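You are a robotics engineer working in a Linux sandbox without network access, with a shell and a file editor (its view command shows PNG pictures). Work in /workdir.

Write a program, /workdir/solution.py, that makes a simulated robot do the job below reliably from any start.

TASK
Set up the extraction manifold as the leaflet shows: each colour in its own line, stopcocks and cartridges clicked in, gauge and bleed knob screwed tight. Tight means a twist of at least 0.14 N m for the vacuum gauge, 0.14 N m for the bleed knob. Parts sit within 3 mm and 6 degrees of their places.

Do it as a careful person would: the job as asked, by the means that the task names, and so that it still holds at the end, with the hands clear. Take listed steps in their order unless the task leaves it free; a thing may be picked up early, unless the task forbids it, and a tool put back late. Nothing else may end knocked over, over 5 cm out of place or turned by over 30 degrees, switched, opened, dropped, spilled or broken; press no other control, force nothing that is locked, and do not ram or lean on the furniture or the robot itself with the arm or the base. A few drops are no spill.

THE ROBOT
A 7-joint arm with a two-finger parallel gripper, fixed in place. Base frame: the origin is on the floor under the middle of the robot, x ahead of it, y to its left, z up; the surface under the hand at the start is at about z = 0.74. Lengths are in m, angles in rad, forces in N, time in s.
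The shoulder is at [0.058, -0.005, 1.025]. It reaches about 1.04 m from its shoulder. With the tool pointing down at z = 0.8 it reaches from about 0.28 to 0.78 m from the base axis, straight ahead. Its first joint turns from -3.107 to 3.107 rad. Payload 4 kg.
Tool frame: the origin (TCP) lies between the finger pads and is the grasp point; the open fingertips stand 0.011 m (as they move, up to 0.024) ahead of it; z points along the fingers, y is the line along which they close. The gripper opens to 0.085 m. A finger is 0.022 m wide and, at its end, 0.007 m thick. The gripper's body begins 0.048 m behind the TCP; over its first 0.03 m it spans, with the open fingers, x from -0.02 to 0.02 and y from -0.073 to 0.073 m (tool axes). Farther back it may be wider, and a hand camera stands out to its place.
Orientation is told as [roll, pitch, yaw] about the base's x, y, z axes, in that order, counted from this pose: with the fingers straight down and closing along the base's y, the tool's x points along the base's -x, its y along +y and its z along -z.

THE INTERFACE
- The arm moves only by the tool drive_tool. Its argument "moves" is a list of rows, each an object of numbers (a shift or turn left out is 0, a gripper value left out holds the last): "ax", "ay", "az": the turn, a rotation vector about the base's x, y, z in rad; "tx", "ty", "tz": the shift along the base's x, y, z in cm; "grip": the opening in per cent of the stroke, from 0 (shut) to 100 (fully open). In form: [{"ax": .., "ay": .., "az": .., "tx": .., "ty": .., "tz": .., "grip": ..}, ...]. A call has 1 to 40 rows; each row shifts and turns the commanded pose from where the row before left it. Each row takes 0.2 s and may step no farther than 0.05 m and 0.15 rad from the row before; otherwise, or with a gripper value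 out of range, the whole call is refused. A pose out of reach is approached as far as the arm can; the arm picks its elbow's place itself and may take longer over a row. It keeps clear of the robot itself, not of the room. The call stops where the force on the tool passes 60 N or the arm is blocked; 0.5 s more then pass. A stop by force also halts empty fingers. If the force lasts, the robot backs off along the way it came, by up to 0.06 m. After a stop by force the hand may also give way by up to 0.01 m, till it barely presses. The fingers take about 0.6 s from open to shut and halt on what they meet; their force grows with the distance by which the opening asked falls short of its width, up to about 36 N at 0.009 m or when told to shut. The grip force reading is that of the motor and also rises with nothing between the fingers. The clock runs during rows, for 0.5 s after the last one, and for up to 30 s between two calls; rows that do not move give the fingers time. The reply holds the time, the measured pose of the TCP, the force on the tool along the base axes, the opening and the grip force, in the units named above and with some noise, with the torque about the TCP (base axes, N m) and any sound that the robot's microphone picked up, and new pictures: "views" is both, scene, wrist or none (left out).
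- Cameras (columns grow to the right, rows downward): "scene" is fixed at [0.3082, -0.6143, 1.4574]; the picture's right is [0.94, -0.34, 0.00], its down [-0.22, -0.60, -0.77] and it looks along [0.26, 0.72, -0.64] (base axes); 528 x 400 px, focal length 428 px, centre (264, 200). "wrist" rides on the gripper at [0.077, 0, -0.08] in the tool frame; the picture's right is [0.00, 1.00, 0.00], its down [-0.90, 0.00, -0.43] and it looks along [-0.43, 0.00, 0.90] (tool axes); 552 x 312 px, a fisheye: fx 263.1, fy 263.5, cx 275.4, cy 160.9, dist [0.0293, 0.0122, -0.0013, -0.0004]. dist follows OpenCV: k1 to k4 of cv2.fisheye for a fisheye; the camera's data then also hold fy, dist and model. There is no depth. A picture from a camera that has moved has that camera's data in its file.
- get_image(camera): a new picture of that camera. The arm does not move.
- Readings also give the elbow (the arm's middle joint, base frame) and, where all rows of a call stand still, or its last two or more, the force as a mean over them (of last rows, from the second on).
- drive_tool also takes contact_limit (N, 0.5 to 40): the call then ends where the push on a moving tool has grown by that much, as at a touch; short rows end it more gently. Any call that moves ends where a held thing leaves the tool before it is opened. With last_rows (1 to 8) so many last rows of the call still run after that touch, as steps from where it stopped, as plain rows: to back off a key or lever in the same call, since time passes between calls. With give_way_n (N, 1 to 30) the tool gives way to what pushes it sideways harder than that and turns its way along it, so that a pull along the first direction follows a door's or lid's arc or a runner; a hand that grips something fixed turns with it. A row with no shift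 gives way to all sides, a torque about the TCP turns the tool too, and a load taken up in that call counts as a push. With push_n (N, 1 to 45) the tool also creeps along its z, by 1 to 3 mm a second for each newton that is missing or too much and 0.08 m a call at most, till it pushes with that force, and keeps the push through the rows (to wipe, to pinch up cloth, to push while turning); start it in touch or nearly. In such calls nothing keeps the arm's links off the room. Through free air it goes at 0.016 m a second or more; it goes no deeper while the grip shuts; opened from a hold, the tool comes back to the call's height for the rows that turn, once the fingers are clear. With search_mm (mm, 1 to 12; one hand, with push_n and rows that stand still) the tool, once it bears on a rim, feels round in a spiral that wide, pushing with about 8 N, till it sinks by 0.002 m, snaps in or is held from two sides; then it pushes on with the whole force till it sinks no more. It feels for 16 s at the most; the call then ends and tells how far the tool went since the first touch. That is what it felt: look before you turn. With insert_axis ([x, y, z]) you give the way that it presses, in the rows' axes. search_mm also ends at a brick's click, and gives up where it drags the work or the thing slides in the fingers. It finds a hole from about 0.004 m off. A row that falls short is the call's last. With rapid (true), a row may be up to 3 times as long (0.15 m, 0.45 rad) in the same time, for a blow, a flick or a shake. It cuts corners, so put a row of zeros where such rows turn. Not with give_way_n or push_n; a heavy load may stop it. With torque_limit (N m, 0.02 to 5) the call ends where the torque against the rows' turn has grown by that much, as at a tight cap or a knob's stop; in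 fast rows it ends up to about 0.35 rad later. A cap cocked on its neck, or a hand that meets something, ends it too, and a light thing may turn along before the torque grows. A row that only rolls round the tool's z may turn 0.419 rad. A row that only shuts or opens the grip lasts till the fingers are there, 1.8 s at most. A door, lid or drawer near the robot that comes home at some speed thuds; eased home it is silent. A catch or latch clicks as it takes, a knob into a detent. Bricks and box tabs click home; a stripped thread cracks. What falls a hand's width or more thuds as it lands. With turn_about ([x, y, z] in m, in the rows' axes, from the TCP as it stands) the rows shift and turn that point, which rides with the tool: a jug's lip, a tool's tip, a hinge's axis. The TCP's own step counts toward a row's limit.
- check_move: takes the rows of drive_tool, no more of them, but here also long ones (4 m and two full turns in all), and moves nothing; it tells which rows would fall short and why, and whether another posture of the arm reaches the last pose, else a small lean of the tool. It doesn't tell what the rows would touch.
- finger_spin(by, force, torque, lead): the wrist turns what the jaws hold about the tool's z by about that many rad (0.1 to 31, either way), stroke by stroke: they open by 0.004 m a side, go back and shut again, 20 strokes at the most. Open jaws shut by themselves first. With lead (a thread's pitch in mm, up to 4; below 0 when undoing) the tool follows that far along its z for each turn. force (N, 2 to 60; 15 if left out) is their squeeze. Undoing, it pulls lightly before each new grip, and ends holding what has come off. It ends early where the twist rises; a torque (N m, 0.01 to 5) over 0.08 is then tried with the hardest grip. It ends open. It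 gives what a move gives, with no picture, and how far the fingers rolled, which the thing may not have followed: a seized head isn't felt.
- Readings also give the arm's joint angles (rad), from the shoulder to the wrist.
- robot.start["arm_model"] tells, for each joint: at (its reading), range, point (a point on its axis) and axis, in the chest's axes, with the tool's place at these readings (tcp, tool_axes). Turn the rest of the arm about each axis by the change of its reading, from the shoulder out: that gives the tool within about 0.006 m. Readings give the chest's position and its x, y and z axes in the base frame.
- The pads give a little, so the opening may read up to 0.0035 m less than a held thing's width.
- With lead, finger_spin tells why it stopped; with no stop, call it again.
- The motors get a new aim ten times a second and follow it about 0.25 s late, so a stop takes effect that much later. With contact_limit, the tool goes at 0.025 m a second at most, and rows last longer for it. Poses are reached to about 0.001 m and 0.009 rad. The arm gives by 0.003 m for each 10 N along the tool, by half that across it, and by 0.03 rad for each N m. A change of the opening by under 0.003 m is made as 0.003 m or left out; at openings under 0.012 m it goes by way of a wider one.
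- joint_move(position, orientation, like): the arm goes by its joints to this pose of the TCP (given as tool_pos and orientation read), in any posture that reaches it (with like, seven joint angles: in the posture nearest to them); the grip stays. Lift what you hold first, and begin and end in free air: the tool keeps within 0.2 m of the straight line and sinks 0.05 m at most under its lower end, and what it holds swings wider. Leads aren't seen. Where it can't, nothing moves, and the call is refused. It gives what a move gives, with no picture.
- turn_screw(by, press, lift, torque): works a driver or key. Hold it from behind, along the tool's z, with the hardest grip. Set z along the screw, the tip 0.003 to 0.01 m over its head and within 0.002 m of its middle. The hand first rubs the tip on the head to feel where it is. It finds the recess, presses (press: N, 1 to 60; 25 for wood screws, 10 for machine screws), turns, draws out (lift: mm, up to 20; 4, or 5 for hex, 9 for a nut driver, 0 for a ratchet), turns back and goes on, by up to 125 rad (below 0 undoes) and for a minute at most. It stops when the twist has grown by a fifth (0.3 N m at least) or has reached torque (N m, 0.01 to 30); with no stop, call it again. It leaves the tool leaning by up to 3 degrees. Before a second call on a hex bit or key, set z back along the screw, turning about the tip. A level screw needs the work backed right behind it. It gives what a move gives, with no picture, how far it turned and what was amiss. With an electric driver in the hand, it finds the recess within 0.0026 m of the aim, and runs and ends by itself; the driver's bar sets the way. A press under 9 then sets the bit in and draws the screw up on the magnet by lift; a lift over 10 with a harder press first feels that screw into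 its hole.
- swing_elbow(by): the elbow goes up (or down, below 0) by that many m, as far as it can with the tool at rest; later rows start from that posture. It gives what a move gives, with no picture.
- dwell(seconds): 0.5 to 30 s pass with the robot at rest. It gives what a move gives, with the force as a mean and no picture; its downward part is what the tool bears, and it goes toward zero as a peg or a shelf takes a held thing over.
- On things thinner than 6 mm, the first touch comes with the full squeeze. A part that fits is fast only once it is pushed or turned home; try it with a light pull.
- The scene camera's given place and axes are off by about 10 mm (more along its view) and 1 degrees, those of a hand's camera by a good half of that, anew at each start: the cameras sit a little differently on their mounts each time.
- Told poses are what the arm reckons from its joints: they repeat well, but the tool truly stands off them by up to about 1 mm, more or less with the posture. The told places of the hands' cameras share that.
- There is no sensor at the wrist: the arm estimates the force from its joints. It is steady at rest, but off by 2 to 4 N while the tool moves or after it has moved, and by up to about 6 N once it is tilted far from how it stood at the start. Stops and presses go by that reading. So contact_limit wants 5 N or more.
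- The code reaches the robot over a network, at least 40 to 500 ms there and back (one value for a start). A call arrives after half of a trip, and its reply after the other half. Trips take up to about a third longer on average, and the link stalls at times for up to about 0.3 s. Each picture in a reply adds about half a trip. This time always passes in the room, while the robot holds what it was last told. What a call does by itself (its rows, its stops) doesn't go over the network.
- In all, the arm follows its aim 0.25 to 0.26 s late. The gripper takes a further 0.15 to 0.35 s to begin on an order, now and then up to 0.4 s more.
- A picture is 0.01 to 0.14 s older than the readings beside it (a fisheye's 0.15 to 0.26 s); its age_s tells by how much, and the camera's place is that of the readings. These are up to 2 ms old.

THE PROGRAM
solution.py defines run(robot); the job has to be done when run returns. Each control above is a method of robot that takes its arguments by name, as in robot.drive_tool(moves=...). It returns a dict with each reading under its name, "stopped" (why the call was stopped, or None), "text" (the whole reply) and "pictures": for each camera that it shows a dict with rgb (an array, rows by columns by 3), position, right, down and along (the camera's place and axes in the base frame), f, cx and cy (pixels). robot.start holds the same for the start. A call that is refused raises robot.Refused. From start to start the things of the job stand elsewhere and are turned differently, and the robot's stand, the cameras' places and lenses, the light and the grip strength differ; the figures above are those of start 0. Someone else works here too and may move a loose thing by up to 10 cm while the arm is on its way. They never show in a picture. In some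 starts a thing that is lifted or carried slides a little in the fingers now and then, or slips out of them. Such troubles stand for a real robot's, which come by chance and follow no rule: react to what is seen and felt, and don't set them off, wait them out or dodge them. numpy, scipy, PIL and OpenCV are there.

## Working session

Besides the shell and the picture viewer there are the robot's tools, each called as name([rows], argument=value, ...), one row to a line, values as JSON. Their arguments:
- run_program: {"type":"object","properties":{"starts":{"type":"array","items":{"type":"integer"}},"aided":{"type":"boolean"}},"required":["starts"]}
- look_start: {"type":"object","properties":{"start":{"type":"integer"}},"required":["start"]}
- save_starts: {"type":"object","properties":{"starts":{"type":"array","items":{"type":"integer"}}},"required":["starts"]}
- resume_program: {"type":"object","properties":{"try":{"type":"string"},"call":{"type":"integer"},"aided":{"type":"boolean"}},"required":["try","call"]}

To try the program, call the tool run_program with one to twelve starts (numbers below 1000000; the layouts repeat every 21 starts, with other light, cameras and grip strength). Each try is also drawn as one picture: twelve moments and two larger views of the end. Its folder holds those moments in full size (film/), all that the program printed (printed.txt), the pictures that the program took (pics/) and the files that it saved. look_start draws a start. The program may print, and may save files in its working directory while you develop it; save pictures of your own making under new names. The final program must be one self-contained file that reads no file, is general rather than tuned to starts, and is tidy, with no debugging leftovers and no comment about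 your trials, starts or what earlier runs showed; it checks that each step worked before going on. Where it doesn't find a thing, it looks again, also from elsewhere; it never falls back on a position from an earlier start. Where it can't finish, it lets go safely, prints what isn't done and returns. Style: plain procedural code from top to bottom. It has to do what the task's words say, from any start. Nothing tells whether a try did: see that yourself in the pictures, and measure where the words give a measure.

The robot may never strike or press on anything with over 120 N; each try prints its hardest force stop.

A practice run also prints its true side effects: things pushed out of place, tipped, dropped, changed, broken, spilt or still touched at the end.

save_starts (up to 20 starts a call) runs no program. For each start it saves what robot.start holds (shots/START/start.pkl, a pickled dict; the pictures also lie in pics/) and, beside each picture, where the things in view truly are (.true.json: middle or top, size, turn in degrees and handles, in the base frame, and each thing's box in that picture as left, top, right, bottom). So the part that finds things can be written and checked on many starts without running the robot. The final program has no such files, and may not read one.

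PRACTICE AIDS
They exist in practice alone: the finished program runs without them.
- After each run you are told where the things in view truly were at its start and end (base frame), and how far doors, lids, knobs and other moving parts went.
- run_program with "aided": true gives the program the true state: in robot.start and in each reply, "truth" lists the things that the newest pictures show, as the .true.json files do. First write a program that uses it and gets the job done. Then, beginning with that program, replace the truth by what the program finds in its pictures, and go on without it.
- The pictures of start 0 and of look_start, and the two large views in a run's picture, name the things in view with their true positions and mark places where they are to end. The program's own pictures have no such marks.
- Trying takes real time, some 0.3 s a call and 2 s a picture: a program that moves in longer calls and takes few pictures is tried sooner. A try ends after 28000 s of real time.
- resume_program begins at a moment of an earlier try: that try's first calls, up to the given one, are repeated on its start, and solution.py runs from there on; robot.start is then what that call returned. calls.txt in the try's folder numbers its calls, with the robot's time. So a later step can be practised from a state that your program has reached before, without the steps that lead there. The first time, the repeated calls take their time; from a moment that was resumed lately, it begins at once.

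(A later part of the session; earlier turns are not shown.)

```bash
cd /workdir; cat src/b_vision.py src/c_search.py
```

```text
# ---------------------------------------------------------------- pictures

def develop(raw, tool, gap):
    """A hand camera's picture as layers (each colour, any colour, lightness) with its pose."""
    rgb = raw["rgb"].astype(np.float32) / 255
    sample = rgb[10:200:3, 40:-40:3].reshape(-1, 3)
    sample = sample[(sample.min(1) > 0.15) & (sample.max(1) < 0.95)]
    gain = np.ones(3, np.float32)
    for tolerance in (0.3, 0.12, 0.06):
        shown = sample * gain
        grey = sample[np.ptp(shown, axis=1) < tolerance * shown.max(1)]
        if len(grey) > 50:
            gain = np.median(grey.max(1)[:, None] / grey, axis=0)
    rgb = cv2.GaussianBlur(np.minimum(rgb * gain, 1), (0, 0), 0.6)
    hue, saturation, value = cv2.split(cv2.cvtColor(rgb, cv2.COLOR_RGB2HSV))
    layers = [saturation * value * np.clip(2 - 2 * abs((hue - middle + 180) % 360 - 180) / width, 0, 1)
              for middle, width in HUES]
    u, _, vt = np.linalg.svd(np.array([raw["right"], raw["down"], raw["along"]], float).T)
    told = pose(*raw["position"])
    told[:3, :3] = u @ vt
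    return {"layers": np.array(layers + [saturation * value, rgb.mean(2)], np.float32), "told": told, "pose": told, "tool": tool,
            "fingers": placed(fingers(gap), tool), "dist": raw["dist"],
            "focal": np.array([raw["f"], raw["fy"]]), "centre": np.array([raw["cx"], raw["cy"]])}


def project(picture, points):
    q = apply(inverse(picture["pose"]), points)
    radius = np.hypot(q[..., 0], q[..., 1]) + 1e-9
    angle = np.arctan2(radius, q[..., 2])
    a2, (k1, k2, k3, k4) = np.minimum(angle * angle, 2), picture["dist"]
    bent = angle * (1 + a2 * (k1 + a2 * (k2 + a2 * (k3 + a2 * k4))))
    return picture["centre"] + picture["focal"] * q[..., :2] * (bent / radius)[..., None]


def framed(picture, pixels, border=4):
    height, width = picture["layers"].shape[1:]
    u, v = pixels[..., 0], pixels[..., 1]
    return ((u > border) & (u < width - border) & (v > border) & (v < height - border)
            & (np.hypot(u - width / 2, v - height / 2) < 0.52 * width))


def in_front(shape, eye, points):
    """The opaque pieces that might hide some of the points, and the first piece in any case."""
    middle = points.mean(0)
    way, offsets = middle - eye, shape[0][:, :3, 3] - eye
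    aside = offsets - np.clip(offsets @ way / (way @ way), 0, 1)[:, None] * way
    near = np.linalg.norm(aside, axis=1) < np.linalg.norm(shape[1], axis=1) + np.linalg.norm(points - middle, axis=1).max()
    near[0] = True
    return picked(shape, near & (shape[3] != GLASS))


def measure(picture, shape, reach, blockers):
    """Looks for the shape's edges within reach (pixels).

    Gives their points, their offsets in pixels, the offsets' change with the points, and
    whether an edge was found.
    """
    eye = picture["pose"][:3, 3]
    points, across, looks = edges(shape, eye)
    if not len(points):
        return points, np.zeros(0), points, np.zeros(0, bool)
    pixels = project(picture, points)
    normal = project(picture, points + across) - pixels
    length = np.linalg.norm(normal, axis=1)[:, None]
    normal /= length
    free = framed(picture, pixels)
    blockers = in_front(joined([picture["fingers"]] + blockers), eye, points)
    for side in (-1.5, 1.5):
        free &= cast(blockers, eye, points + side * across / length)[1] > 1
    points, looks, pixels, normal = points[free], looks[free], pixels[free], normal[free]
    if not len(points):
        return points, np.zeros(0), points, np.zeros(0, bool)
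    steps = np.arange(-reach - 1, reach + 1.01, 0.5)
    where = (pixels[:, None] + steps[:, None] * normal[:, None]).astype(np.float32)
    profiles = np.array([cv2.remap(layer, where, None, cv2.INTER_LINEAR, borderMode=cv2.BORDER_REPLICATE)
                         for layer in picture["layers"]])
    drops, steps, each = profiles[..., :-2] - profiles[..., 2:], steps[1:-1], np.arange(len(points))
    drop = drops[np.minimum(looks, DARK), each]
    drop[looks == DARK] *= -1
    drop[looks == PALE] = np.maximum(drop, -0.25 * drop)[looks == PALE]
    drop[looks == BRASS] = np.maximum(drop, 0.6 * drops[DARK])[looks == BRASS]
    peaks = (drop[:, 1:-1] >= drop[:, :-2]) & (drop[:, 1:-1] >= drop[:, 2:])
    best = (peaks * drop[:, 1:-1] / (1 + (steps[1:-1] / reach) ** 2)).argmax(1) + 1
    before, peak, after = (drop[each, best + k] for k in (-1, 0, 1))
    offsets = steps[best] + 0.25 * np.clip((after - before) / (2 * peak - before - after + 1e-6), -1, 1)
    found = peaks[each, best - 1] & (peak > 0.025)
    slopes = np.stack([((project(picture, points + 1e-4 * axis) - pixels) * normal).sum(1) / 1e-4
                       for axis in np.eye(3)], 1)
    return points, offsets, slopes, found


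def equations(sighting, frame, reach):
    """Weighted rows that tell the sighting's offsets from a small screw in the frame."""
    points, offsets, slopes, found = sighting
    slopes = slopes @ frame[:3, :3]
    rows = np.c_[slopes, np.cross(apply(inverse(frame), points), slopes)]
    weight = found * np.sqrt(min(1, 40 / max(found.sum(), 1))) / max(0.4, reach / 4)
    return rows * weight[:, None], offsets * weight, found


def solve(rows, offsets, spreads, so_far):
    """The step that explains most of the offsets, keeping the sum of steps within its spreads."""
    trust, step = np.ones(len(offsets)), np.zeros(len(spreads))
    scale = 1.5 * np.median(abs(offsets[offsets != 0])) if offsets.any() else 1
    for shrink in (1, 0.8, 0.6, 0.5):
        trust = 1 / (1 + ((offsets - rows @ step) / max(scale * shrink * 2, 0.3)) ** 2)
        scaled = rows * spreads
        step = spreads * np.linalg.solve(scaled.T @ (scaled * trust[:, None]) + np.eye(len(spreads)),
                                         scaled.T @ (trust * offsets) - so_far / np.maximum(spreads, 1e-9))
    return step


def fit(shape, T, pictures, spreads, frame, blockers):
    """Moves the shape from T onto its edges in the pictures.

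    The spreads tell how far it may shift along and turn about the axes of the frame. Gives the
    pose and the share of its edges that were met.
    """
    spreads, total, start = np.array(spreads, float), np.zeros(6), inverse(frame) @ T
    pixel = min(apart(picture["pose"], frame) / picture["focal"][0] for picture in pictures)
    for reach in np.clip(np.round(np.array([0.007, 0.005, 0.003, 0.0015, 0]) / pixel), 1.5, 12):
        here = frame @ screw(total)
        sightings = [measure(picture, placed(shape, here @ start), reach, list(blockers)) for picture in pictures]
        rows, offsets, _ = joined([equations(s, frame @ pose(*total[:3]), reach) for s in sightings])
        if len(offsets) < 8:
            return T, 0.0
        total = total + solve(rows, offsets, spreads, total)
    _, offsets, _, found = joined(sightings)
    return frame @ screw(total) @ start, np.mean(found & (abs(offsets) < 0.9))


# ---------------------------------------------------------------- searching

CELL = 0.0025


def worth(picture, blockers):
    """How much each pixel counts: nothing on the fingers and blockers, little near them."""
    height, width = picture["layers"].shape[1:]
    mask = framed(picture, np.stack(np.meshgrid(np.arange(width), np.arange(height)), -1)).astype(np.uint8)
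    for shape in [picture["fingers"]] + blockers:
        for piece in zip(*picked(shape, shape[3] != GLASS)):
            pixels = project(picture, surface(*piece[:3], max(piece[1].max() / 2, 0.005)))
            if framed(picture, pixels).any():
                cv2.fillConvexPoly(mask, cv2.convexHull(pixels.round().astype(np.int32)), 0)
    return np.clip((cv2.distanceTransform(mask, cv2.DIST_L2, 3) - 2) / 4, 0, 1)


def plan_of(pictures, low, high, blockers=()):
    """Readies the pictures to be seen from above, over the area from low to high."""
    xs, ys = (a + CELL * np.arange(4 * np.ceil((b - a) / CELL / 4)) for a, b in zip(low, high))
    return {"grid": np.stack(np.meshgrid(xs, ys, indexing="ij"), -1),
            "views": [(picture, worth(picture, list(blockers))) for picture in pictures]}


def slices(plan, level, layer):
    """Each picture's layer on the plan's cells at a height, with where it is valid and its weight."""
    size = plan["grid"].shape[1::-1]
    rough = cv2.resize(plan["grid"], None, fx=0.25, fy=0.25, interpolation=cv2.INTER_AREA)
    rough = np.dstack([rough, np.full(rough.shape[:2], level)])
    for picture, valid in plan["views"]:
        pixels = cv2.resize(project(picture, rough).astype(np.float32), size)
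        valid = cv2.remap(valid, pixels, None, cv2.INTER_LINEAR)
        near = cv2.resize(np.linalg.norm(rough - picture["pose"][:3, 3], axis=2).astype(np.float32) ** -4, size)
        yield cv2.remap(picture["layers"][layer], pixels, None, cv2.INTER_LINEAR), valid, valid * near


def evidence(plan, level, look, radius):
    """Up to 1 for each cell: whether a spot of this look and radius shows there, at that height."""
    if (level, look, radius) not in plan:
        total, weights = 0, 5.0
        for values, valid, weight in slices(plan, level, min(look, DARK)):
            both = np.dstack([values * valid, valid + 1e-4])
            inner = cv2.GaussianBlur(both, (0, 0), 0.55 * radius / CELL)
            outer = cv2.blur(both, (2 * round(2.2 * radius / CELL) + 1,) * 2)
            rise = (inner[..., 0] / inner[..., 1] - outer[..., 0] / outer[..., 1]) * (-1 if look == DARK else 1)
            total, weights = total + weight * rise / (abs(rise) + 0.05), weights + weight
        plan[level, look, radius] = np.tanh(2 * total / weights)
    return plan[level, look, radius]


def spots(shape):
    """The shape as spots seen from above: on coloured and pale pieces, and inside bright and dark rims.

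    Each has a place, a look, a radius and a weight.
    """
    coloured, pale = [], []
    for frame, half, _, look in zip(*picked(shape, (shape[3] <= TINTED) | (shape[3] == PALE))):
        extent = abs(frame[:3, :3]) @ half
        long = extent[:2].argmax()
        radius, count = extent[1 - long], max(1, round(extent[long] / extent[1 - long] / 1.5))
        for step in ((np.arange(count) + 0.5) / count * 2 - 1) * extent[long]:
            if 0.0015 < radius < 0.02:
                spot = frame[:3, 3] + step * np.eye(3)[long], min(look, BRIGHT), max(radius, 0.003)
                (pale if look == PALE else coloured).append(spot)
    points, across, looks = edges(shape, (TABLE + 0.8) * UP)
    radius = max(0.003, np.ptp(points, axis=0).max() / 40)
    inside = points - 0.4 * radius * across / np.linalg.norm(across, axis=1)[:, None]
    rims = [(point, look, radius) for point, look in zip(inside, looks) if look in (DARK, BRIGHT)]
    groups = (coloured, 2), (pale, min(len(pale) / 3, 1)), (rims[::len(rims) // 24 + 1], min(len(rims) / 12, 1.5))
    return [spot + (weight / len(group),) for group, weight in groups for spot in group]


def guesses(plan, shape, rests):
    """The poses, with scores, in which the shape's spots agree best with the plan."""
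    found = []
    for rest, turns in rests:
        marks = spots(placed(shape, rest))
        for yaw in np.arange(turns) * 2 * np.pi / turns:
            score = 0
            for point, look, radius, weight in marks:
                shown = evidence(plan, round(point[2] / 0.004) * 0.004, look, round(radius, 3))
                x, y, _ = apply(pose(yaw=yaw), point) / CELL
                shown = cv2.warpAffine(shown, np.float32([[1, 0, -y], [0, 1, -x]]), shown.shape[::-1])
                score = score + shown * float(weight / sum(mark[3] for mark in marks))
            for _ in range(4):
                i, j = np.unravel_index(score.argmax(), score.shape)
                found.append((float(score[i, j]), plan["grid"][i, j], pose(*plan["grid"][i, j], yaw=yaw) @ rest))
                cv2.circle(score, (int(j), int(i)), 8, -1, -1)
    kept = []
    for score, place, T in sorted(found, key=lambda guess: -guess[0]):
        rivals = [other for _, there, other in kept if np.linalg.norm(place - there) < 0.015]
        unlike = all(np.trace(other[:3, :3].T @ T[:3, :3]) < 2.5 or abs(other[2, 3] - T[2, 3]) > 0.005 for other in rivals)
        if len(kept) < 24 and len(rivals) < 4 and unlike and (not kept or score > kept[0][0] - 0.25):
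            kept.append((score, place, T))
    return [(score, T) for score, _, T in kept]


def rests_of(kind):
    """The ways in which a thing may rest at the origin, each with the number of turns worth trying."""
    def lying(height, roll=0.0, pitch=np.pi / 2):
        return pose(z=TABLE + height, pitch=pitch) @ pose(z=-HEIGHT[kind] / 2, yaw=roll), 16

    if kind == "stopcock":
        return [lying(0.007, roll) for roll in (0.33, -0.6, -1.57, -2.54, -3.47)] + [(pose(z=TABLE + 0.0125), 8)]
    if kind == "cup":
        return [(pose(z=TABLE), 1), (pose(z=TABLE + 0.006), 1), lying(0.0142), lying(0.0142, pitch=1.134)]
    if kind in ROWS:
        return [lying(0.008)]
    return [(pose(z=TABLE), 1 if kind in STUDS else 120)]


def stands(T):
    return T[2, 2] > 0.9


def middle_of(kind, T):
    return apply(T, [0, 0, HEIGHT.get(kind, 0.04) / 2])


def best_views(pictures, point, count):
    """The nearest pictures that show the point. Those from straight above come later, as tops glare there."""
    def drawback(picture):
        way = picture["pose"][:3, 3] - point
        return np.linalg.norm(way) * (1.3 if way[2] > 0.93 * np.linalg.norm(way) else 1)

    shown = [p for p in pictures if framed(p, project(p, point), 20)
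             and cast(p["fingers"], p["pose"][:3, 3], point[None])[1][0] > 1]
    return sorted(shown, key=drawback)[:count]


def settle(name, T, pictures, blockers=()):
    """Fits a thing that rests on something: it may shift, turn and roll, but hardly rise or tip."""
    kind = name[0]
    turn = 0 if kind in HEIGHT and kind != "stopcock" else 0.3
    if stands(T):
        tip = 0.015 if kind in HEIGHT and T[2, 3] > TABLE + 0.002 else 0
        frame, spreads = pose(*middle_of(kind, T), yaw_of(T)), (0.01, 0.01, tip / 30, tip, tip, turn)
    else:
        frame = pose(*middle_of(kind, T), np.arctan2(T[1, 2], T[0, 2]))
        spreads = (0.01, 0.01, 0.0002, turn, 0.02, 0.3)
    return fit(shape_of(*name[:2]), T, pictures, spreads, frame, blockers)


def likeliest(name, tried, pictures, blockers):
    """The best of some guesses after each was fitted, and the share of its edges that were met."""
    best = (-1, None, 0)
    for score, T in tried:
        views = best_views(pictures, middle_of(name[0], T), 3)
        if views:
            T, share = settle(name, T, views, blockers)
            best = max(best, (score / 2 + share, T, share), key=lambda entry: entry[0])
    return best[1:]


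def recognise(name, T, pictures, blockers):
    """Fits a thing near T. One that lies is also tried end for end, and in its other ways of lying."""
    tried = [(0, T)]
    if not stands(T):
        x, y, _ = middle_of(name[0], T)
        tried += [(0, pose(x, y, yaw=np.arctan2(T[1, 2], T[0, 2]) + flip) @ rest)
                  for rest, _ in rests_of(name[0]) if not stands(rest) for flip in (0, np.pi)]
    return likeliest(name, tried, pictures, blockers)


def find(name, pictures, low, high, blockers):
    """The likeliest pose of a thing in an area, and the share of its edges that show there."""
    tried = guesses(plan_of(pictures, low, high, blockers), shape_of(*name[:2]), rests_of(name[0]))
    T, share = likeliest(name, tried, pictures, blockers)
    return (T, share) if T is None else recognise(name, T, pictures, blockers)


def table_edge(pictures, low, high, axis, sense):
    """Where the grey table ends along an axis, if the pictures show that."""
    plan = plan_of(pictures, low, high)
    tint, light, weight = (sum(values ** power * weight for values, _, weight in slices(plan, TABLE, layer)).sum(1 - axis)
                           for layer, power in ((TINTED, 1), (DARK, 1), (DARK, 0)))
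    profile = (tint / (light + 1e-6))[::sense]
    rises = np.array([profile[i:i + 12].min() - np.median(profile[i - 12:i]) for i in range(12, len(profile) - 12)])
    rises[weight[::sense][24:] < 100] = 0
    places = (plan["grid"][:, 0, 0], plan["grid"][0, :, 1])[axis][::sense][12:-12]
    return places[rises.argmax()] if rises.max() > 0.14 else None


def calibrated(pictures, shape, T):
    """The hand camera's error on its mount, from pictures of one thing taken from several sides.

    Also gives the thing's pose and the share of its edges that were met.
    """
    spreads = np.r_[[0.008] * 3, [0.015] * 3, 0.02, 0.02, 0, 0, 0, 0.1, [0.0004] * 3 * len(pictures)]
    total = np.zeros(len(spreads))
    for reach in (20, 14, 9, 6, 4, 2.5, 1.5, 1.5):
        parts = []
        for i, picture in enumerate(pictures):
            picture["pose"], own = picture["told"] @ screw(total[:6]), slice(12 + 3 * i, 15 + 3 * i)
            here = pose(*total[own]) @ T @ screw(total[6:12])
            sighting = measure(picture, placed(shape, here), reach, [])
            by_thing, offsets, found = equations(sighting, here, reach)
            rows = np.zeros((len(offsets), len(total)))
            rows[:, :6], rows[:, 6:12] = -equations(sighting, picture["pose"], reach)[0], by_thing
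            rows[:, own] = equations(sighting, pose(), reach)[0][:, :3]
            parts.append((rows, offsets, found & (abs(sighting[1]) < 0.9)))
        rows, offsets, met = joined(parts)
        total = total + solve(rows, offsets, spreads, total)
    return screw(total[:6]), T @ screw(total[6:12]), met.mean()
```

```bash
cd /workdir; cat src/d_motion.py; cat t8.py sv.py dev.py
```

```text
# ---------------------------------------------------------------- the arm

DOWN = np.diag([-1.0, 1, -1, 1])
SHOULDER = np.array([0.06, 0, 1.0248])
UPPER_ARM, FOREARM, WRIST_TO_TCP = 0.4207, 0.3144, 0.3095
LIMITS = np.array([3.05, 2.2, 3.05, 2.53, 3.05, 2.04, 3.05])

# The robot, its last readings, and what is known of the things. Filled by run().
state = {}


def posture(T):
    """Joint angles that put the tool at T with the elbow up."""
    wrist = T[:3, 3] - WRIST_TO_TCP * T[:3, 2] - SHOULDER
    bend = np.arccos(np.clip((wrist @ wrist - UPPER_ARM ** 2 - FOREARM ** 2) / (2 * UPPER_ARM * FOREARM), -1, 1))
    turn = np.arctan2(wrist[1], wrist[0])
    lean = np.arctan2(np.hypot(*wrist[:2]), wrist[2]) - np.arctan2(FOREARM * np.sin(bend), UPPER_ARM + FOREARM * np.cos(bend))
    M = inverse(pose(yaw=turn, pitch=lean + bend)) @ T @ pose(yaw=np.pi)
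    twist, nod, roll = -np.arctan2(M[1, 2], M[0, 2]), np.arccos(np.clip(M[2, 2], -1, 1)), -np.arctan2(M[2, 1], -M[2, 0])
    both = (np.array([turn, lean, 0, bend, twist, nod, roll]),
            np.array([turn, lean, 0, bend, wrap(twist + np.pi), -nod, wrap(roll + np.pi)]))
    return max(both, key=lambda joints: min(leeway(joints), 0.3) - 0.05 * abs(joints[4]))


def leeway(joints):
    """How far the joints are from their limits and the elbow from straight."""
    return min((LIMITS - abs(joints)).min(), joints[3] - 0.2)


def tool_at(joints):
    elbow = pose(*SHOULDER, *joints[:2]) @ pose(z=UPPER_ARM, yaw=-joints[2], pitch=joints[3])
    wrist = elbow @ pose(z=FOREARM, yaw=-joints[4], pitch=joints[5])
    return wrist @ pose(z=WRIST_TO_TCP, yaw=np.pi - joints[6])


def within_reach(T):
    """T, drawn in toward the robot as far as the arm needs."""
    wrist = T[:3, 3] - WRIST_TO_TCP * T[:3, 2] - SHOULDER
    allowed = np.sqrt(max(0.729 ** 2 - wrist[2] ** 2, 0))
    return pose(*wrist[:2] * min(allowed / np.hypot(*wrist[:2]) - 1, 0)) @ T


def note(reply):
    """Takes over a reply's readings."""
    tool = pose(*reply["tool_pos"])
    tool[:3, :3] = Rotation.from_euler("xyz", reply["orientation"]).as_matrix()
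    state.update(tool=tool @ DOWN, gap=reply["finger_gap"], joints=np.array(reply["joint angles"]))
    if state["held"]:
        if "left the tool" in (reply["stopped"] or "") or state["gap"] < state["width"] - 0.004:
            name, state["held"] = state["held"], None
            raise Stuck(f"the {called(name)} slipped out")
        state["things"][state["held"]] = state["tool"] @ state["hold"]
    return reply


def call(control, **arguments):
    return note(getattr(state["robot"], control)(**arguments))


def move(*goals, step=0.04, gap=None, **options):
    """Drives the tool in straight lines through the goals."""
    rows, here = [], state["tool"]
    for goal in goals:
        change = np.r_[goal[:3, 3] - here[:3, 3], unscrew(goal @ inverse(here))[3:]]
        count = int(max(1, np.ceil(np.linalg.norm(change[:3]) / step), np.ceil(np.linalg.norm(change[3:]) / 0.14)))
        change = change * [100, 100, 100, 1, 1, 1] / count
        rows += [dict(zip(("tx", "ty", "tz", "ax", "ay", "az"), change.tolist())) for _ in range(count)]
        here = goal
    if gap is not None:
        rows[0]["grip"] = min(100 * gap / OPEN, 100)
    for first in range(0, len(rows), 40):
        reply = call("drive_tool", moves=rows[first:first + 40], **options)
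        if reply["stopped"]:
            break
    return reply


def jaws(gap):
    return call("drive_tool", moves=[{"grip": float(np.clip(100 * gap / OPEN, 0, 100))}])


def photograph():
    """A picture from the hand camera, with the arm at rest."""
    raw = call("drive_tool", moves=[{}], views="wrist")["pictures"]["wrist"]
    picture = develop(raw, state["tool"], state["gap"])
    picture["pose"] = picture["told"] @ state["mount"]
    picture["raw"] = raw  #DBG
    return picture


# ---------------------------------------------------------------- keeping clear

def called(name):
    return name[0] if len(name) == 1 else f"{name[0]} of the {COLOURS[name[1]]} line"


def others(*names):
    """The shapes of all known things but these, where they are."""
    return [placed(shape_of(*name[:2]), T) for name, T in state["things"].items() if name not in names]


def obstacles(*names):
    shape = joined(others(*names) + [solids(state["room"])])
    return picked(shape, shape[1].min(1) > 0.0003)


def outside_of(name):
    """Points all over a thing, in its own frame, without margins."""
    shape = shape_of(*name[:2])
    return np.insert(np.concatenate([surface(*piece[:3], 0.012) for piece in zip(*shape)]), 3, 0, axis=1)


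def clearance(body, T, shape):
    return (distances(shape, apply(T, body[:, :3])) - body[:, 3]).min()


def ease(T, rise=0.03):
    """How well the arm can work at T and a little above: about 0.5 at best, minus infinity if not at all."""
    joints = posture(T)
    room = min(leeway(joints), leeway(posture(raised(T, rise))))
    if room < 0.05 or T[2, 2] > -0.55:
        return -np.inf
    return 0.5 * min(room / 0.45, 1) - 0.6 * np.arccos(min(-T[2, 2], 1)) - 0.02 * abs(joints[6]) - max(0.3 - abs(joints[5]), 0)


def crowding(T, gap, shape):
    """How tight it is for the hand to come down to T: from 0 to 1, infinity if it would touch."""
    least = 0.015
    for height in (0, 0.012, 0.03, 0.06):
        least = min(least, clearance(hand(round(gap, 3)), raised(T, height), shape))
        if least < 0.001:
            return np.inf
    return 1 - np.sqrt(least / 0.015)


def best_of(options, loss):
    """Of the options (merit, item), the one whose merit is highest after its item's loss."""
    best = (-np.inf, None)
    for merit, item in sorted(options, key=lambda option: -option[0]):
        if merit > best[0]:
            best = max(best, (merit - loss(item), item), key=lambda option: option[0])
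    return best


def ascent(T, level):
    """Poses from T up to a level, drawing in where the arm can't reach."""
    rise = level - T[2, 3]
    return [within_reach(raised(T, height)) for height in np.linspace(0, rise, int(np.ceil(rise / 0.035)) + 1)[1:]] \
        if rise > 0.002 else []


def travel(goal):
    """Takes the hand, with what it holds, up, across and down to the goal."""
    body, shape = hand(round(state["gap"], 3)), obstacles(state["held"])
    if state["held"]:
        points = outside_of(state["held"])
        body = np.r_[body, np.c_[apply(state["hold"], points[:, :3]), points[:, 3]]]
    start = state["tool"]
    wanted = min(clearance(body, start, shape), clearance(body, goal, shape), 0.02) - 0.002
    if abs(posture(goal) - posture(start)).max() < 0.35 and abs(posture(goal) - state["joints"]).max() < 0.7 and all(
            clearance(body, start @ screw(share * unscrew(inverse(start) @ goal)), shape) > wanted
            for share in np.linspace(0, 1, 8)):
        return arrived(move(goal), goal)
    routes = []
    for level in np.arange(min(start[2, 3], goal[2, 3]), 1.2, 0.025):
        up, down = ascent(start, level), ascent(goal, level)
        first, last = ([start] + up)[-1], ([goal] + down)[-1]
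        begin = state["joints"] + (posture(first) - posture(start)) * [1, 1, 0, 1, 0, 0, 0]
        begin[5] -= np.cos(begin[4]) * (begin - state["joints"])[[1, 3]].sum()
        error = first[:3, 3] - tool_at(begin)[:3, 3]
        across = [pose(*(1 - share) * error) @ tool_at(begin + share * (posture(last) - begin))
                  for share in np.linspace(0, 1, 21)]
        margin = min([clearance(body, T, shape) - 0.022 for T in across]
                     + [clearance(body, T, shape) - min(wanted, 0.002) for T in up + down])
        routes.append((min(margin, 0), -level, up, down, last))
        if margin >= 0:
            break
    _, _, up, down, last = max(routes, key=lambda route: route[:2])
    trace("route", len(routes), margin=max(r[0] for r in routes), level=-max(routes, key=lambda route: route[:2])[1])  #DBG
    if up:
        arrived(move(*up), up[-1])
    swing(last)
    if down:
        arrived(move(*down[-2::-1], goal), goal)


def swing(goal):
    """Goes to the goal by the joints; where that is refused, by way of a pose high over the table."""
    between = pose(*(state["tool"] + goal)[:2, 3] / 2, 1.1, np.pi) @ DOWN
    between[:2, 3] *= 0.5 / np.linalg.norm(between[:2, 3])
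    for stops in ([goal], [between, goal]):
        try:
            for T in stops:
                orientation = Rotation.from_matrix((T @ DOWN)[:3, :3]).as_euler("xyz")
                arrived(call("joint_move", position=T[:3, 3].tolist(), orientation=orientation.tolist(),
                             like=posture(T).tolist()), T)
            return
        except state["robot"].Refused as refusal:
            reason = refusal
            trace("refused", refusal)  #DBG
    raise Stuck(f"the arm found no way ({reason})")


def arrived(reply, goal):
    if apart(state["tool"], goal) > 0.01:
        raise Stuck(f"the arm stopped short ({reply['stopped']})")


def view_pose(point, distance, yaw, lean):
    """The tool's pose from which the camera looks at the point."""
    return pose(*point, yaw, lean) @ DOWN @ pose(*-(CAMERA + distance * SIGHT))


def look_at(point, distance, yaw=np.pi, lean=0.0):
    """A picture of the point from about that distance and lean, the yaw counted from the point's bearing."""
    shape, options = obstacles(state["held"]), []
    for more, turn, tip in itertools.product((0, 0.03, 0.07, 0.12), (0, -0.3, 0.3, -0.8, 0.8), (0, 0.3, 0.6)):
        T = within_reach(view_pose(point, distance + more, np.arctan2(point[1], point[0]) + yaw + turn, lean + tip))
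        off = np.linalg.norm(np.cross(point - apply(T, CAMERA), T[:3, :3] @ SIGHT))
        options.append((min(ease(T, 0), -1) - 10 * (more + off) - abs(turn) - tip, T))
    _, T = best_of(options, lambda T: 0 if clearance(hand(round(state["gap"], 3)), T, shape) > 0.025 else np.inf)
    if T is None:
        raise Stuck("there is no room to look")
    travel(T)
    return photograph()
from sv import *
TN={'chamber':'vacuum chamber','carrier':'carrier','lid':'lid','tube':'collection','cartridge':'cartridge','stopcock':'stopcock','cup':'cup'}
def mid(n,T): return apply(T,[.0315,.01,0]) if n[0]=='chamber' else middle_of(n[0],T)
for s in map(int,sys.argv[1:]):
    ps,tr=survey(s); t0=time.time(); out=[]
    y0=table_edge(ps,(.38,-.2),(.7,.8),1,1); x0=table_edge(ps,(.1,-.3),(.5,.2),0,-1); low,high=(x0+.02,y0-1.1),(x0+.66,y0-.01)
    things={}; T,sh=find(('lid',),ps,low,high,[])
    m,T,sh=calibrated(best_views(ps,T[:3,3],7),shape_of('lid'),T)
    for p in ps: p['pose']=p['told']@m
    for n in [('lid',),('carrier',),('chamber',),('leaflet',),('apparatus',),('full rack',),('holder',)]+[('stopcock',i) for i in range(4)]+[('gauge',),('bleed knob',)]+[('cup',i) for i in range(4)]:
        T,sh=find(n,ps,low,high,[placed(shape_of(*k),U) for k,U in things.items()]); things[n]=T
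        e=[np.linalg.norm(mid(n,T)[:2]-t['centre'][:2]) for t in tr if TN.get(n[0],'?') in t['name']]
        f=''
        if n[0]=='stopcock' and e and min(e)<.02:
            t=[t for t in tr if 'stopcock' in t['name']][int(np.argmin(e))]; f='/%d'%np.degrees(wrap(np.arctan2(T[1,2],T[0,2])+np.pi/2-np.radians(t['yaw'])))
        out.append('%s %.2f'%(n[0][:3],sh)+(' %d'%(min(e)*1000) if e else '')+f+(' L' if n[0]=='cup' and not stands(T) else ''))
    print(s,'|'.join(out),'%.0fs'%(time.time()-t0),flush=True)
    pickle.dump((things,m,x0,y0),open(f'v/things{s}.pkl','wb'))
from dev import *
use('c_search')
def survey(s):
    d=glob.glob(f'runs/01[67]_start{s}')[0]
    return [pic(f) for f in sorted(glob.glob(d+'/pics/*wrist.png'))[-12:]],json.load(open(d+'/truth.json'))
def tpose(t):
    T=pose(*t['centre'][:2],.74,np.radians(t['yaw']))
    return T@pose(-.0315,-.01) if 'vacuum chamber' in t['name'] else T
S=[s for s in range(20) if s not in(17,18)]
import glob,json,sys,time,pickle
def use(*names):
    g=sys._getframe(1).f_globals
    for n in names: exec(compile(open(f'/workdir/src/{n}.py').read(),n,'exec'),g)
use('a_shapes','b_vision')
np.set_printoptions(precision=4,suppress=True,linewidth=170)
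NOM=np.eye(4); NOM[:3,3]=CAMERA; NOM[:3,:3]=np.array([[0,1,0],[-0.902,0,-0.432],[-0.432,0,0.902]]).T
def pic(f,gap=OPEN,mount=None):
    raw=json.load(open(f.replace('.png','.json'))); raw['rgb']=cv2.imread(f)[:,:,::-1].copy()
    p=develop(raw,np.eye(4),gap); p['tool']=p['told']@inverse(NOM); p['fingers']=placed(fingers(gap),p['tool']); p['rgb']=raw['rgb']
    if mount is not None: p['pose']=p['told']@screw(mount)
    return p
M12=np.load('/workdir/mount12.npy')
def P(run,n,gap=OPEN,mount=M12): return pic(glob.glob(f'/workdir/runs/{run:03d}_*/pics/{n:03d}_wrist.png')[0],gap,mount)
def overlay(p,shapes,size=400,margin=12,blockers=[],text=''):
    ms=[measure(p,s,1.5,blockers) for s in shapes]; pts=np.concatenate([m[0] for m in ms]); good=np.concatenate([m[3]&(abs(m[1])<.9) for m in ms])
    uv=project(p,pts) if len(pts) else np.array([[0,0],[552,312.]])
    c=(uv.min(0)+uv.max(0))/2; h=np.ptp(uv,axis=0).max()/2+margin; k=size/(2*h)
    A=np.array([[k,0,size/2-k*c[0]],[0,k,size/2-k*c[1]]]); im=cv2.warpAffine(p['rgb'][:,:,::-1].copy(),A,(size,size),flags=cv2.INTER_CUBIC)
    for u,g in zip(uv@A[:,:2].T+A[:,2],good): cv2.circle(im,tuple(u.round().astype(int).tolist()),1,(255,255,0) if g else (255,0,255),-1)
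    cv2.putText(im,text,(3,12),0,0.42,(0,0,0),3); cv2.putText(im,text,(3,12),0,0.42,(0,255,255),1)
    return im
def tile(ims,cols,out='/workdir/v/m.png'):
    ims=list(ims)
    while len(ims)%cols: ims.append(np.zeros_like(ims[0]))
    cv2.imwrite(out,np.vstack([np.hstack(ims[i:i+cols]) for i in range(0,len(ims),cols)]))
def lying(x,y,z,hub,roll,mid): return pose(x,y,z,hub,np.pi/2)@pose(z=-mid,yaw=roll)
```

```bash
cd /workdir; cat solution.py | head -150; ls runs; cat runs/015*/calls.txt | tail -30
```

```text
import numpy as np, cv2
from scipy.spatial.transform import Rotation as Rot
np.set_printoptions(precision=4,suppress=True,linewidth=160)
DOWN=np.diag([-1.,1,-1]); UP=np.array([0,0,1.])
SHOULDER=np.array([0.06,0,1.0248]); UPPER,FORE,HAND=0.4207,0.3144,0.3095
S={}
def rz(a): return Rot.from_rotvec([0,0,a]).as_matrix()
def ry(a): return Rot.from_rotvec([0,a,0]).as_matrix()
def wrap(a): return (a+np.pi)%(2*np.pi)-np.pi
def attitude(yaw,pitch=0.,roll=0.): return rz(yaw)@Rot.from_rotvec([roll,pitch,0]).as_matrix()@DOWN
def angles(R):
    q=Rot.from_matrix(R@DOWN).as_quat(); yaw=wrap(2*np.arctan2(q[2],q[3]))
    t=Rot.from_matrix(rz(-yaw)@R@DOWN).as_rotvec()
    return np.array([yaw,t[1],t[0]])
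def joints_for(p,R):
    w=np.asarray(p)-HAND*R[:,2]-SHOULDER; d=np.linalg.norm(w)
    c=np.clip((d*d-UPPER**2-FORE**2)/(2*UPPER*FORE),-1,1); j4=np.arccos(c)
    j1=np.arctan2(w[1],w[0]); j2=np.arctan2(np.hypot(w[0],w[1]),w[2])-np.arctan2(FORE*np.sin(j4),UPPER+FORE*c)
    M=(rz(j1)@ry(j2+j4)).T@R@rz(np.pi)
    return np.array([j1,j2,0,j4,-np.arctan2(M[1,2],M[0,2]),np.arccos(np.clip(M[2,2],-1,1)),-np.arctan2(M[2,1],-M[2,0])])
def note(r):
    S['r']=r; S['p']=np.array(r['tool_pos']); S['R']=Rot.from_euler('xyz',r['orientation']).as_matrix()@DOWN; S['q']=np.array(r['joint angles']); return r
def path(p0,Ra,j7,p1,Rb,step=0.045,ang=0.14):
    a,b=angles(Ra),angles(Rb)
    turn=wrap(b[0]-a[0]); want=joints_for(p1,Rb)[6]-j7
    turn+=2*np.pi*np.round((want-turn)/(2*np.pi))
    d=np.array([turn,b[1]-a[1],b[2]-a[2]])
    n=int(max(1,np.ceil(np.linalg.norm(p1-p0)/step),np.ceil((abs(d[0])+np.hypot(d[1],d[2]))/ang)))
    rows=[];last=Ra
    for i in range(1,n+1):
        R=attitude(*(a+d*i/n)); w=Rot.from_matrix(R@last.T).as_rotvec(); last=R; t=100*(p1-p0)/n
        rows.append(dict(tx=t[0],ty=t[1],tz=t[2],ax=w[0],ay=w[1],az=w[2]))
    return rows
def go(robot,p,R=None,grip=None,step=0.045,still=0,**kw):
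    R=(S['C'][1] if 'C' in S else S['R']) if R is None else R; p=np.array(p,float)
    if 'C' not in S or np.linalg.norm(S['C'][0]-S['p'])>0.004 or Rot.from_matrix(S['C'][1]@S['R'].T).magnitude()>0.02: S['C']=(S['p'],S['R'])
    rows=path(*S['C'],S['q'][6],p,R,step)+[{} for _ in range(still)]
    if grip is not None: rows[0]['grip']=float(np.clip(grip/0.0853*100,0,100))
    while len(rows)>40:
        note(robot.drive_tool(moves=rows[:30])); rows=rows[30:]
    r=note(robot.drive_tool(moves=rows,**kw))
    S['C']=(p,R)
    if np.linalg.norm(S['p']-p)<0.004: S['C']=((p+S['p'])/2,R)
    if r['stopped']: S['C']=(S['p'],S['R'])
    if S.get('v'): print('go',p,'err mm',((S['p']-p)*1000).round(1),'mrad',(Rot.from_matrix(S['R']@R.T).as_rotvec()*1000).round(),'q',S['q'].round(2),'F',r['ft_force'],'gap',r['finger_gap'],r['stopped'] or '',r.get('sound',''),'t',r['clock'])
    return r
CAM=np.array([0.077,0,-0.08]); AL=np.array([-0.432,0,0.902])
def view(robot,t,d,yaw,pitch=0.,safe=0.93):
    R=attitude(yaw,pitch); p=np.array(t)-R@AL*d-R@CAM
    up=S['p'].copy(); h=max(safe,p[2],up[2]) if np.linalg.norm((p-up)[:2])>0.06 else None
    if h:
        if up[2]<h-0.001: go(robot,[up[0],up[1],h])
        if p[2]<h-0.001: go(robot,[p[0],p[1],h],R)
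    return go(robot,p,R,views='wrist',still=1)
def tip(gap): return 0.011+np.sqrt(0.0575**2-(0.037-(0.0853-gap)/2)**2)-0.044
def show(r,tag=''):
    t=r['text'].split('\n'); print(tag,'|'.join(l for l in t if not l.startswith(('chest','elbow','joint angles','joints allow'))))
def jaws(robot,gap,**kw):
    r=note(robot.drive_tool(moves=[{'grip':float(np.clip(gap/0.0853*100,0,100))}],**kw)); print('jaws',gap,r['finger_gap'],r['grip_force'],r['ft_force']); return r
def fine(robot,p,R=None,**kw):
    R=S['R'] if R is None else R
    go(robot,p,R,**kw); S['C']=(S['p'],S['R'])
def down(robot,dz,limit=6,**kw):
    n=int(np.ceil(dz/0.004)); r=note(robot.drive_tool(moves=[{'tz':-100*dz/n}]*n,contact_limit=limit,**kw)); S['C']=(S['p'],S['R']); show(r,'down'); return r
def lift(robot,z,**kw): return go(robot,[S['p'][0],S['p'][1],z],**kw)
def truth(r,names):
    for t in r.get('truth',[]):
        if any(n in t['name'] for n in names): print('   truth',t['name'],t['centre'],t['yaw'],t['tilt'],t['foot_top_z'],{k:v for k,v in t.items() if k not in ('name','centre','yaw','tilt','foot_top_z','size','box')})
def push(robot,n,rows=5,**kw):
    r=note(robot.drive_tool(moves=[{}]*rows,push_n=n,**kw)); S['C']=(S['p'],S['R']); show(r,'push%g'%n); return r
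def run(robot):
    note(robot.start); S['v']=True
    print([ (j['range']) for j in robot.start['arm_model']['joints']] if 'joints' in robot.start['arm_model'] else robot.start['arm_model'])
    r=robot.check_move(moves=[{'az':0.14}]*30); print({k:v for k,v in r.items() if k!='text'}); print(r['text'])
    r=robot.check_move(moves=[{'az':-0.14}]*30); print(r['text'])
    r=robot.check_move(moves=[{'tx':20},{'tx':20},{'tx':20}]); print(r['text'])
    yaw=np.radians(-5); c=np.array([0.71,0.253,0])-rz(yaw)@[.0315,.010,0]
    g=np.array([0.0,-0.0425,0.82+tip(0.004)])
    R=attitude(yaw+np.pi); p=c+rz(yaw)@g
    q=p+[0,0,0.1]
    r=note(robot.joint_move(position=q.tolist(),orientation=Rot.from_matrix(R@DOWN).as_euler('xyz').tolist(),like=joints_for(q,R).tolist())); print(r['text'],joints_for(q,R),S['p']-q)
    jaws(robot,0.025); go(robot,p,R,step=0.02,views='wrist'); r=jaws(robot,0,views='wrist'); truth(r,['glass'])
    c1=np.array([0.61,0.19,0]); y1=np.radians(-65)
    for k in range(1,5):
        y=yaw+(y1-yaw)*k/4; r=go(robot,c+(c1-c)*k/4+rz(y)@g,attitude(y+np.pi),step=0.005,views='wrist'); truth(r,['glass']); print(np.degrees(y),c+(c1-c)*k/4+rz(y)@[.0315,.010,0],r['torque'])
    jaws(robot,0.025); r=lift(robot,0.96,views='wrist'); truth(r,['glass'])
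002_start1
003_start12
004_start12
005_start12
006_start12
007_start12
008_start12
009_start12
010_start12
011_start12
012_start12
013_start12
014_start12
015_start12
016_start0
016_start1
016_start10
016_start2
016_start3
016_start4
016_start5
016_start6
016_start7
016_start8
016_start9
017_start11
017_start12
017_start13
017_start14
017_start15
017_start16
017_start17
017_start18
017_start19
018_start0
75 419.4 s drive_tool
76 421.4 s drive_tool
77 423.1 s drive_tool
78 424.6 s drive_tool
79 427.9 s drive_tool
80 430.0 s drive_tool
81 431.6 s drive_tool
82 433.7 s drive_tool
83 434.9 s drive_tool
84 439.3 s drive_tool
85 441.2 s drive_tool
86 442.7 s drive_tool
87 444.2 s drive_tool
88 446.2 s drive_tool
89 448.2 s drive_tool
90 449.5 s drive_tool
91 451.4 s drive_tool
92 453.5 s drive_tool
93 456.0 s drive_tool
94 457.6 s drive_tool
95 460.8 s drive_tool
96 463.1 s drive_tool
97 464.5 s drive_tool
98 466.2 s drive_tool
99 468.5 s drive_tool
100 471.8 s drive_tool
101 473.1 s drive_tool
102 475.9 s drive_tool
103 477.5 s drive_tool
104 478.7 s drive_tool
```

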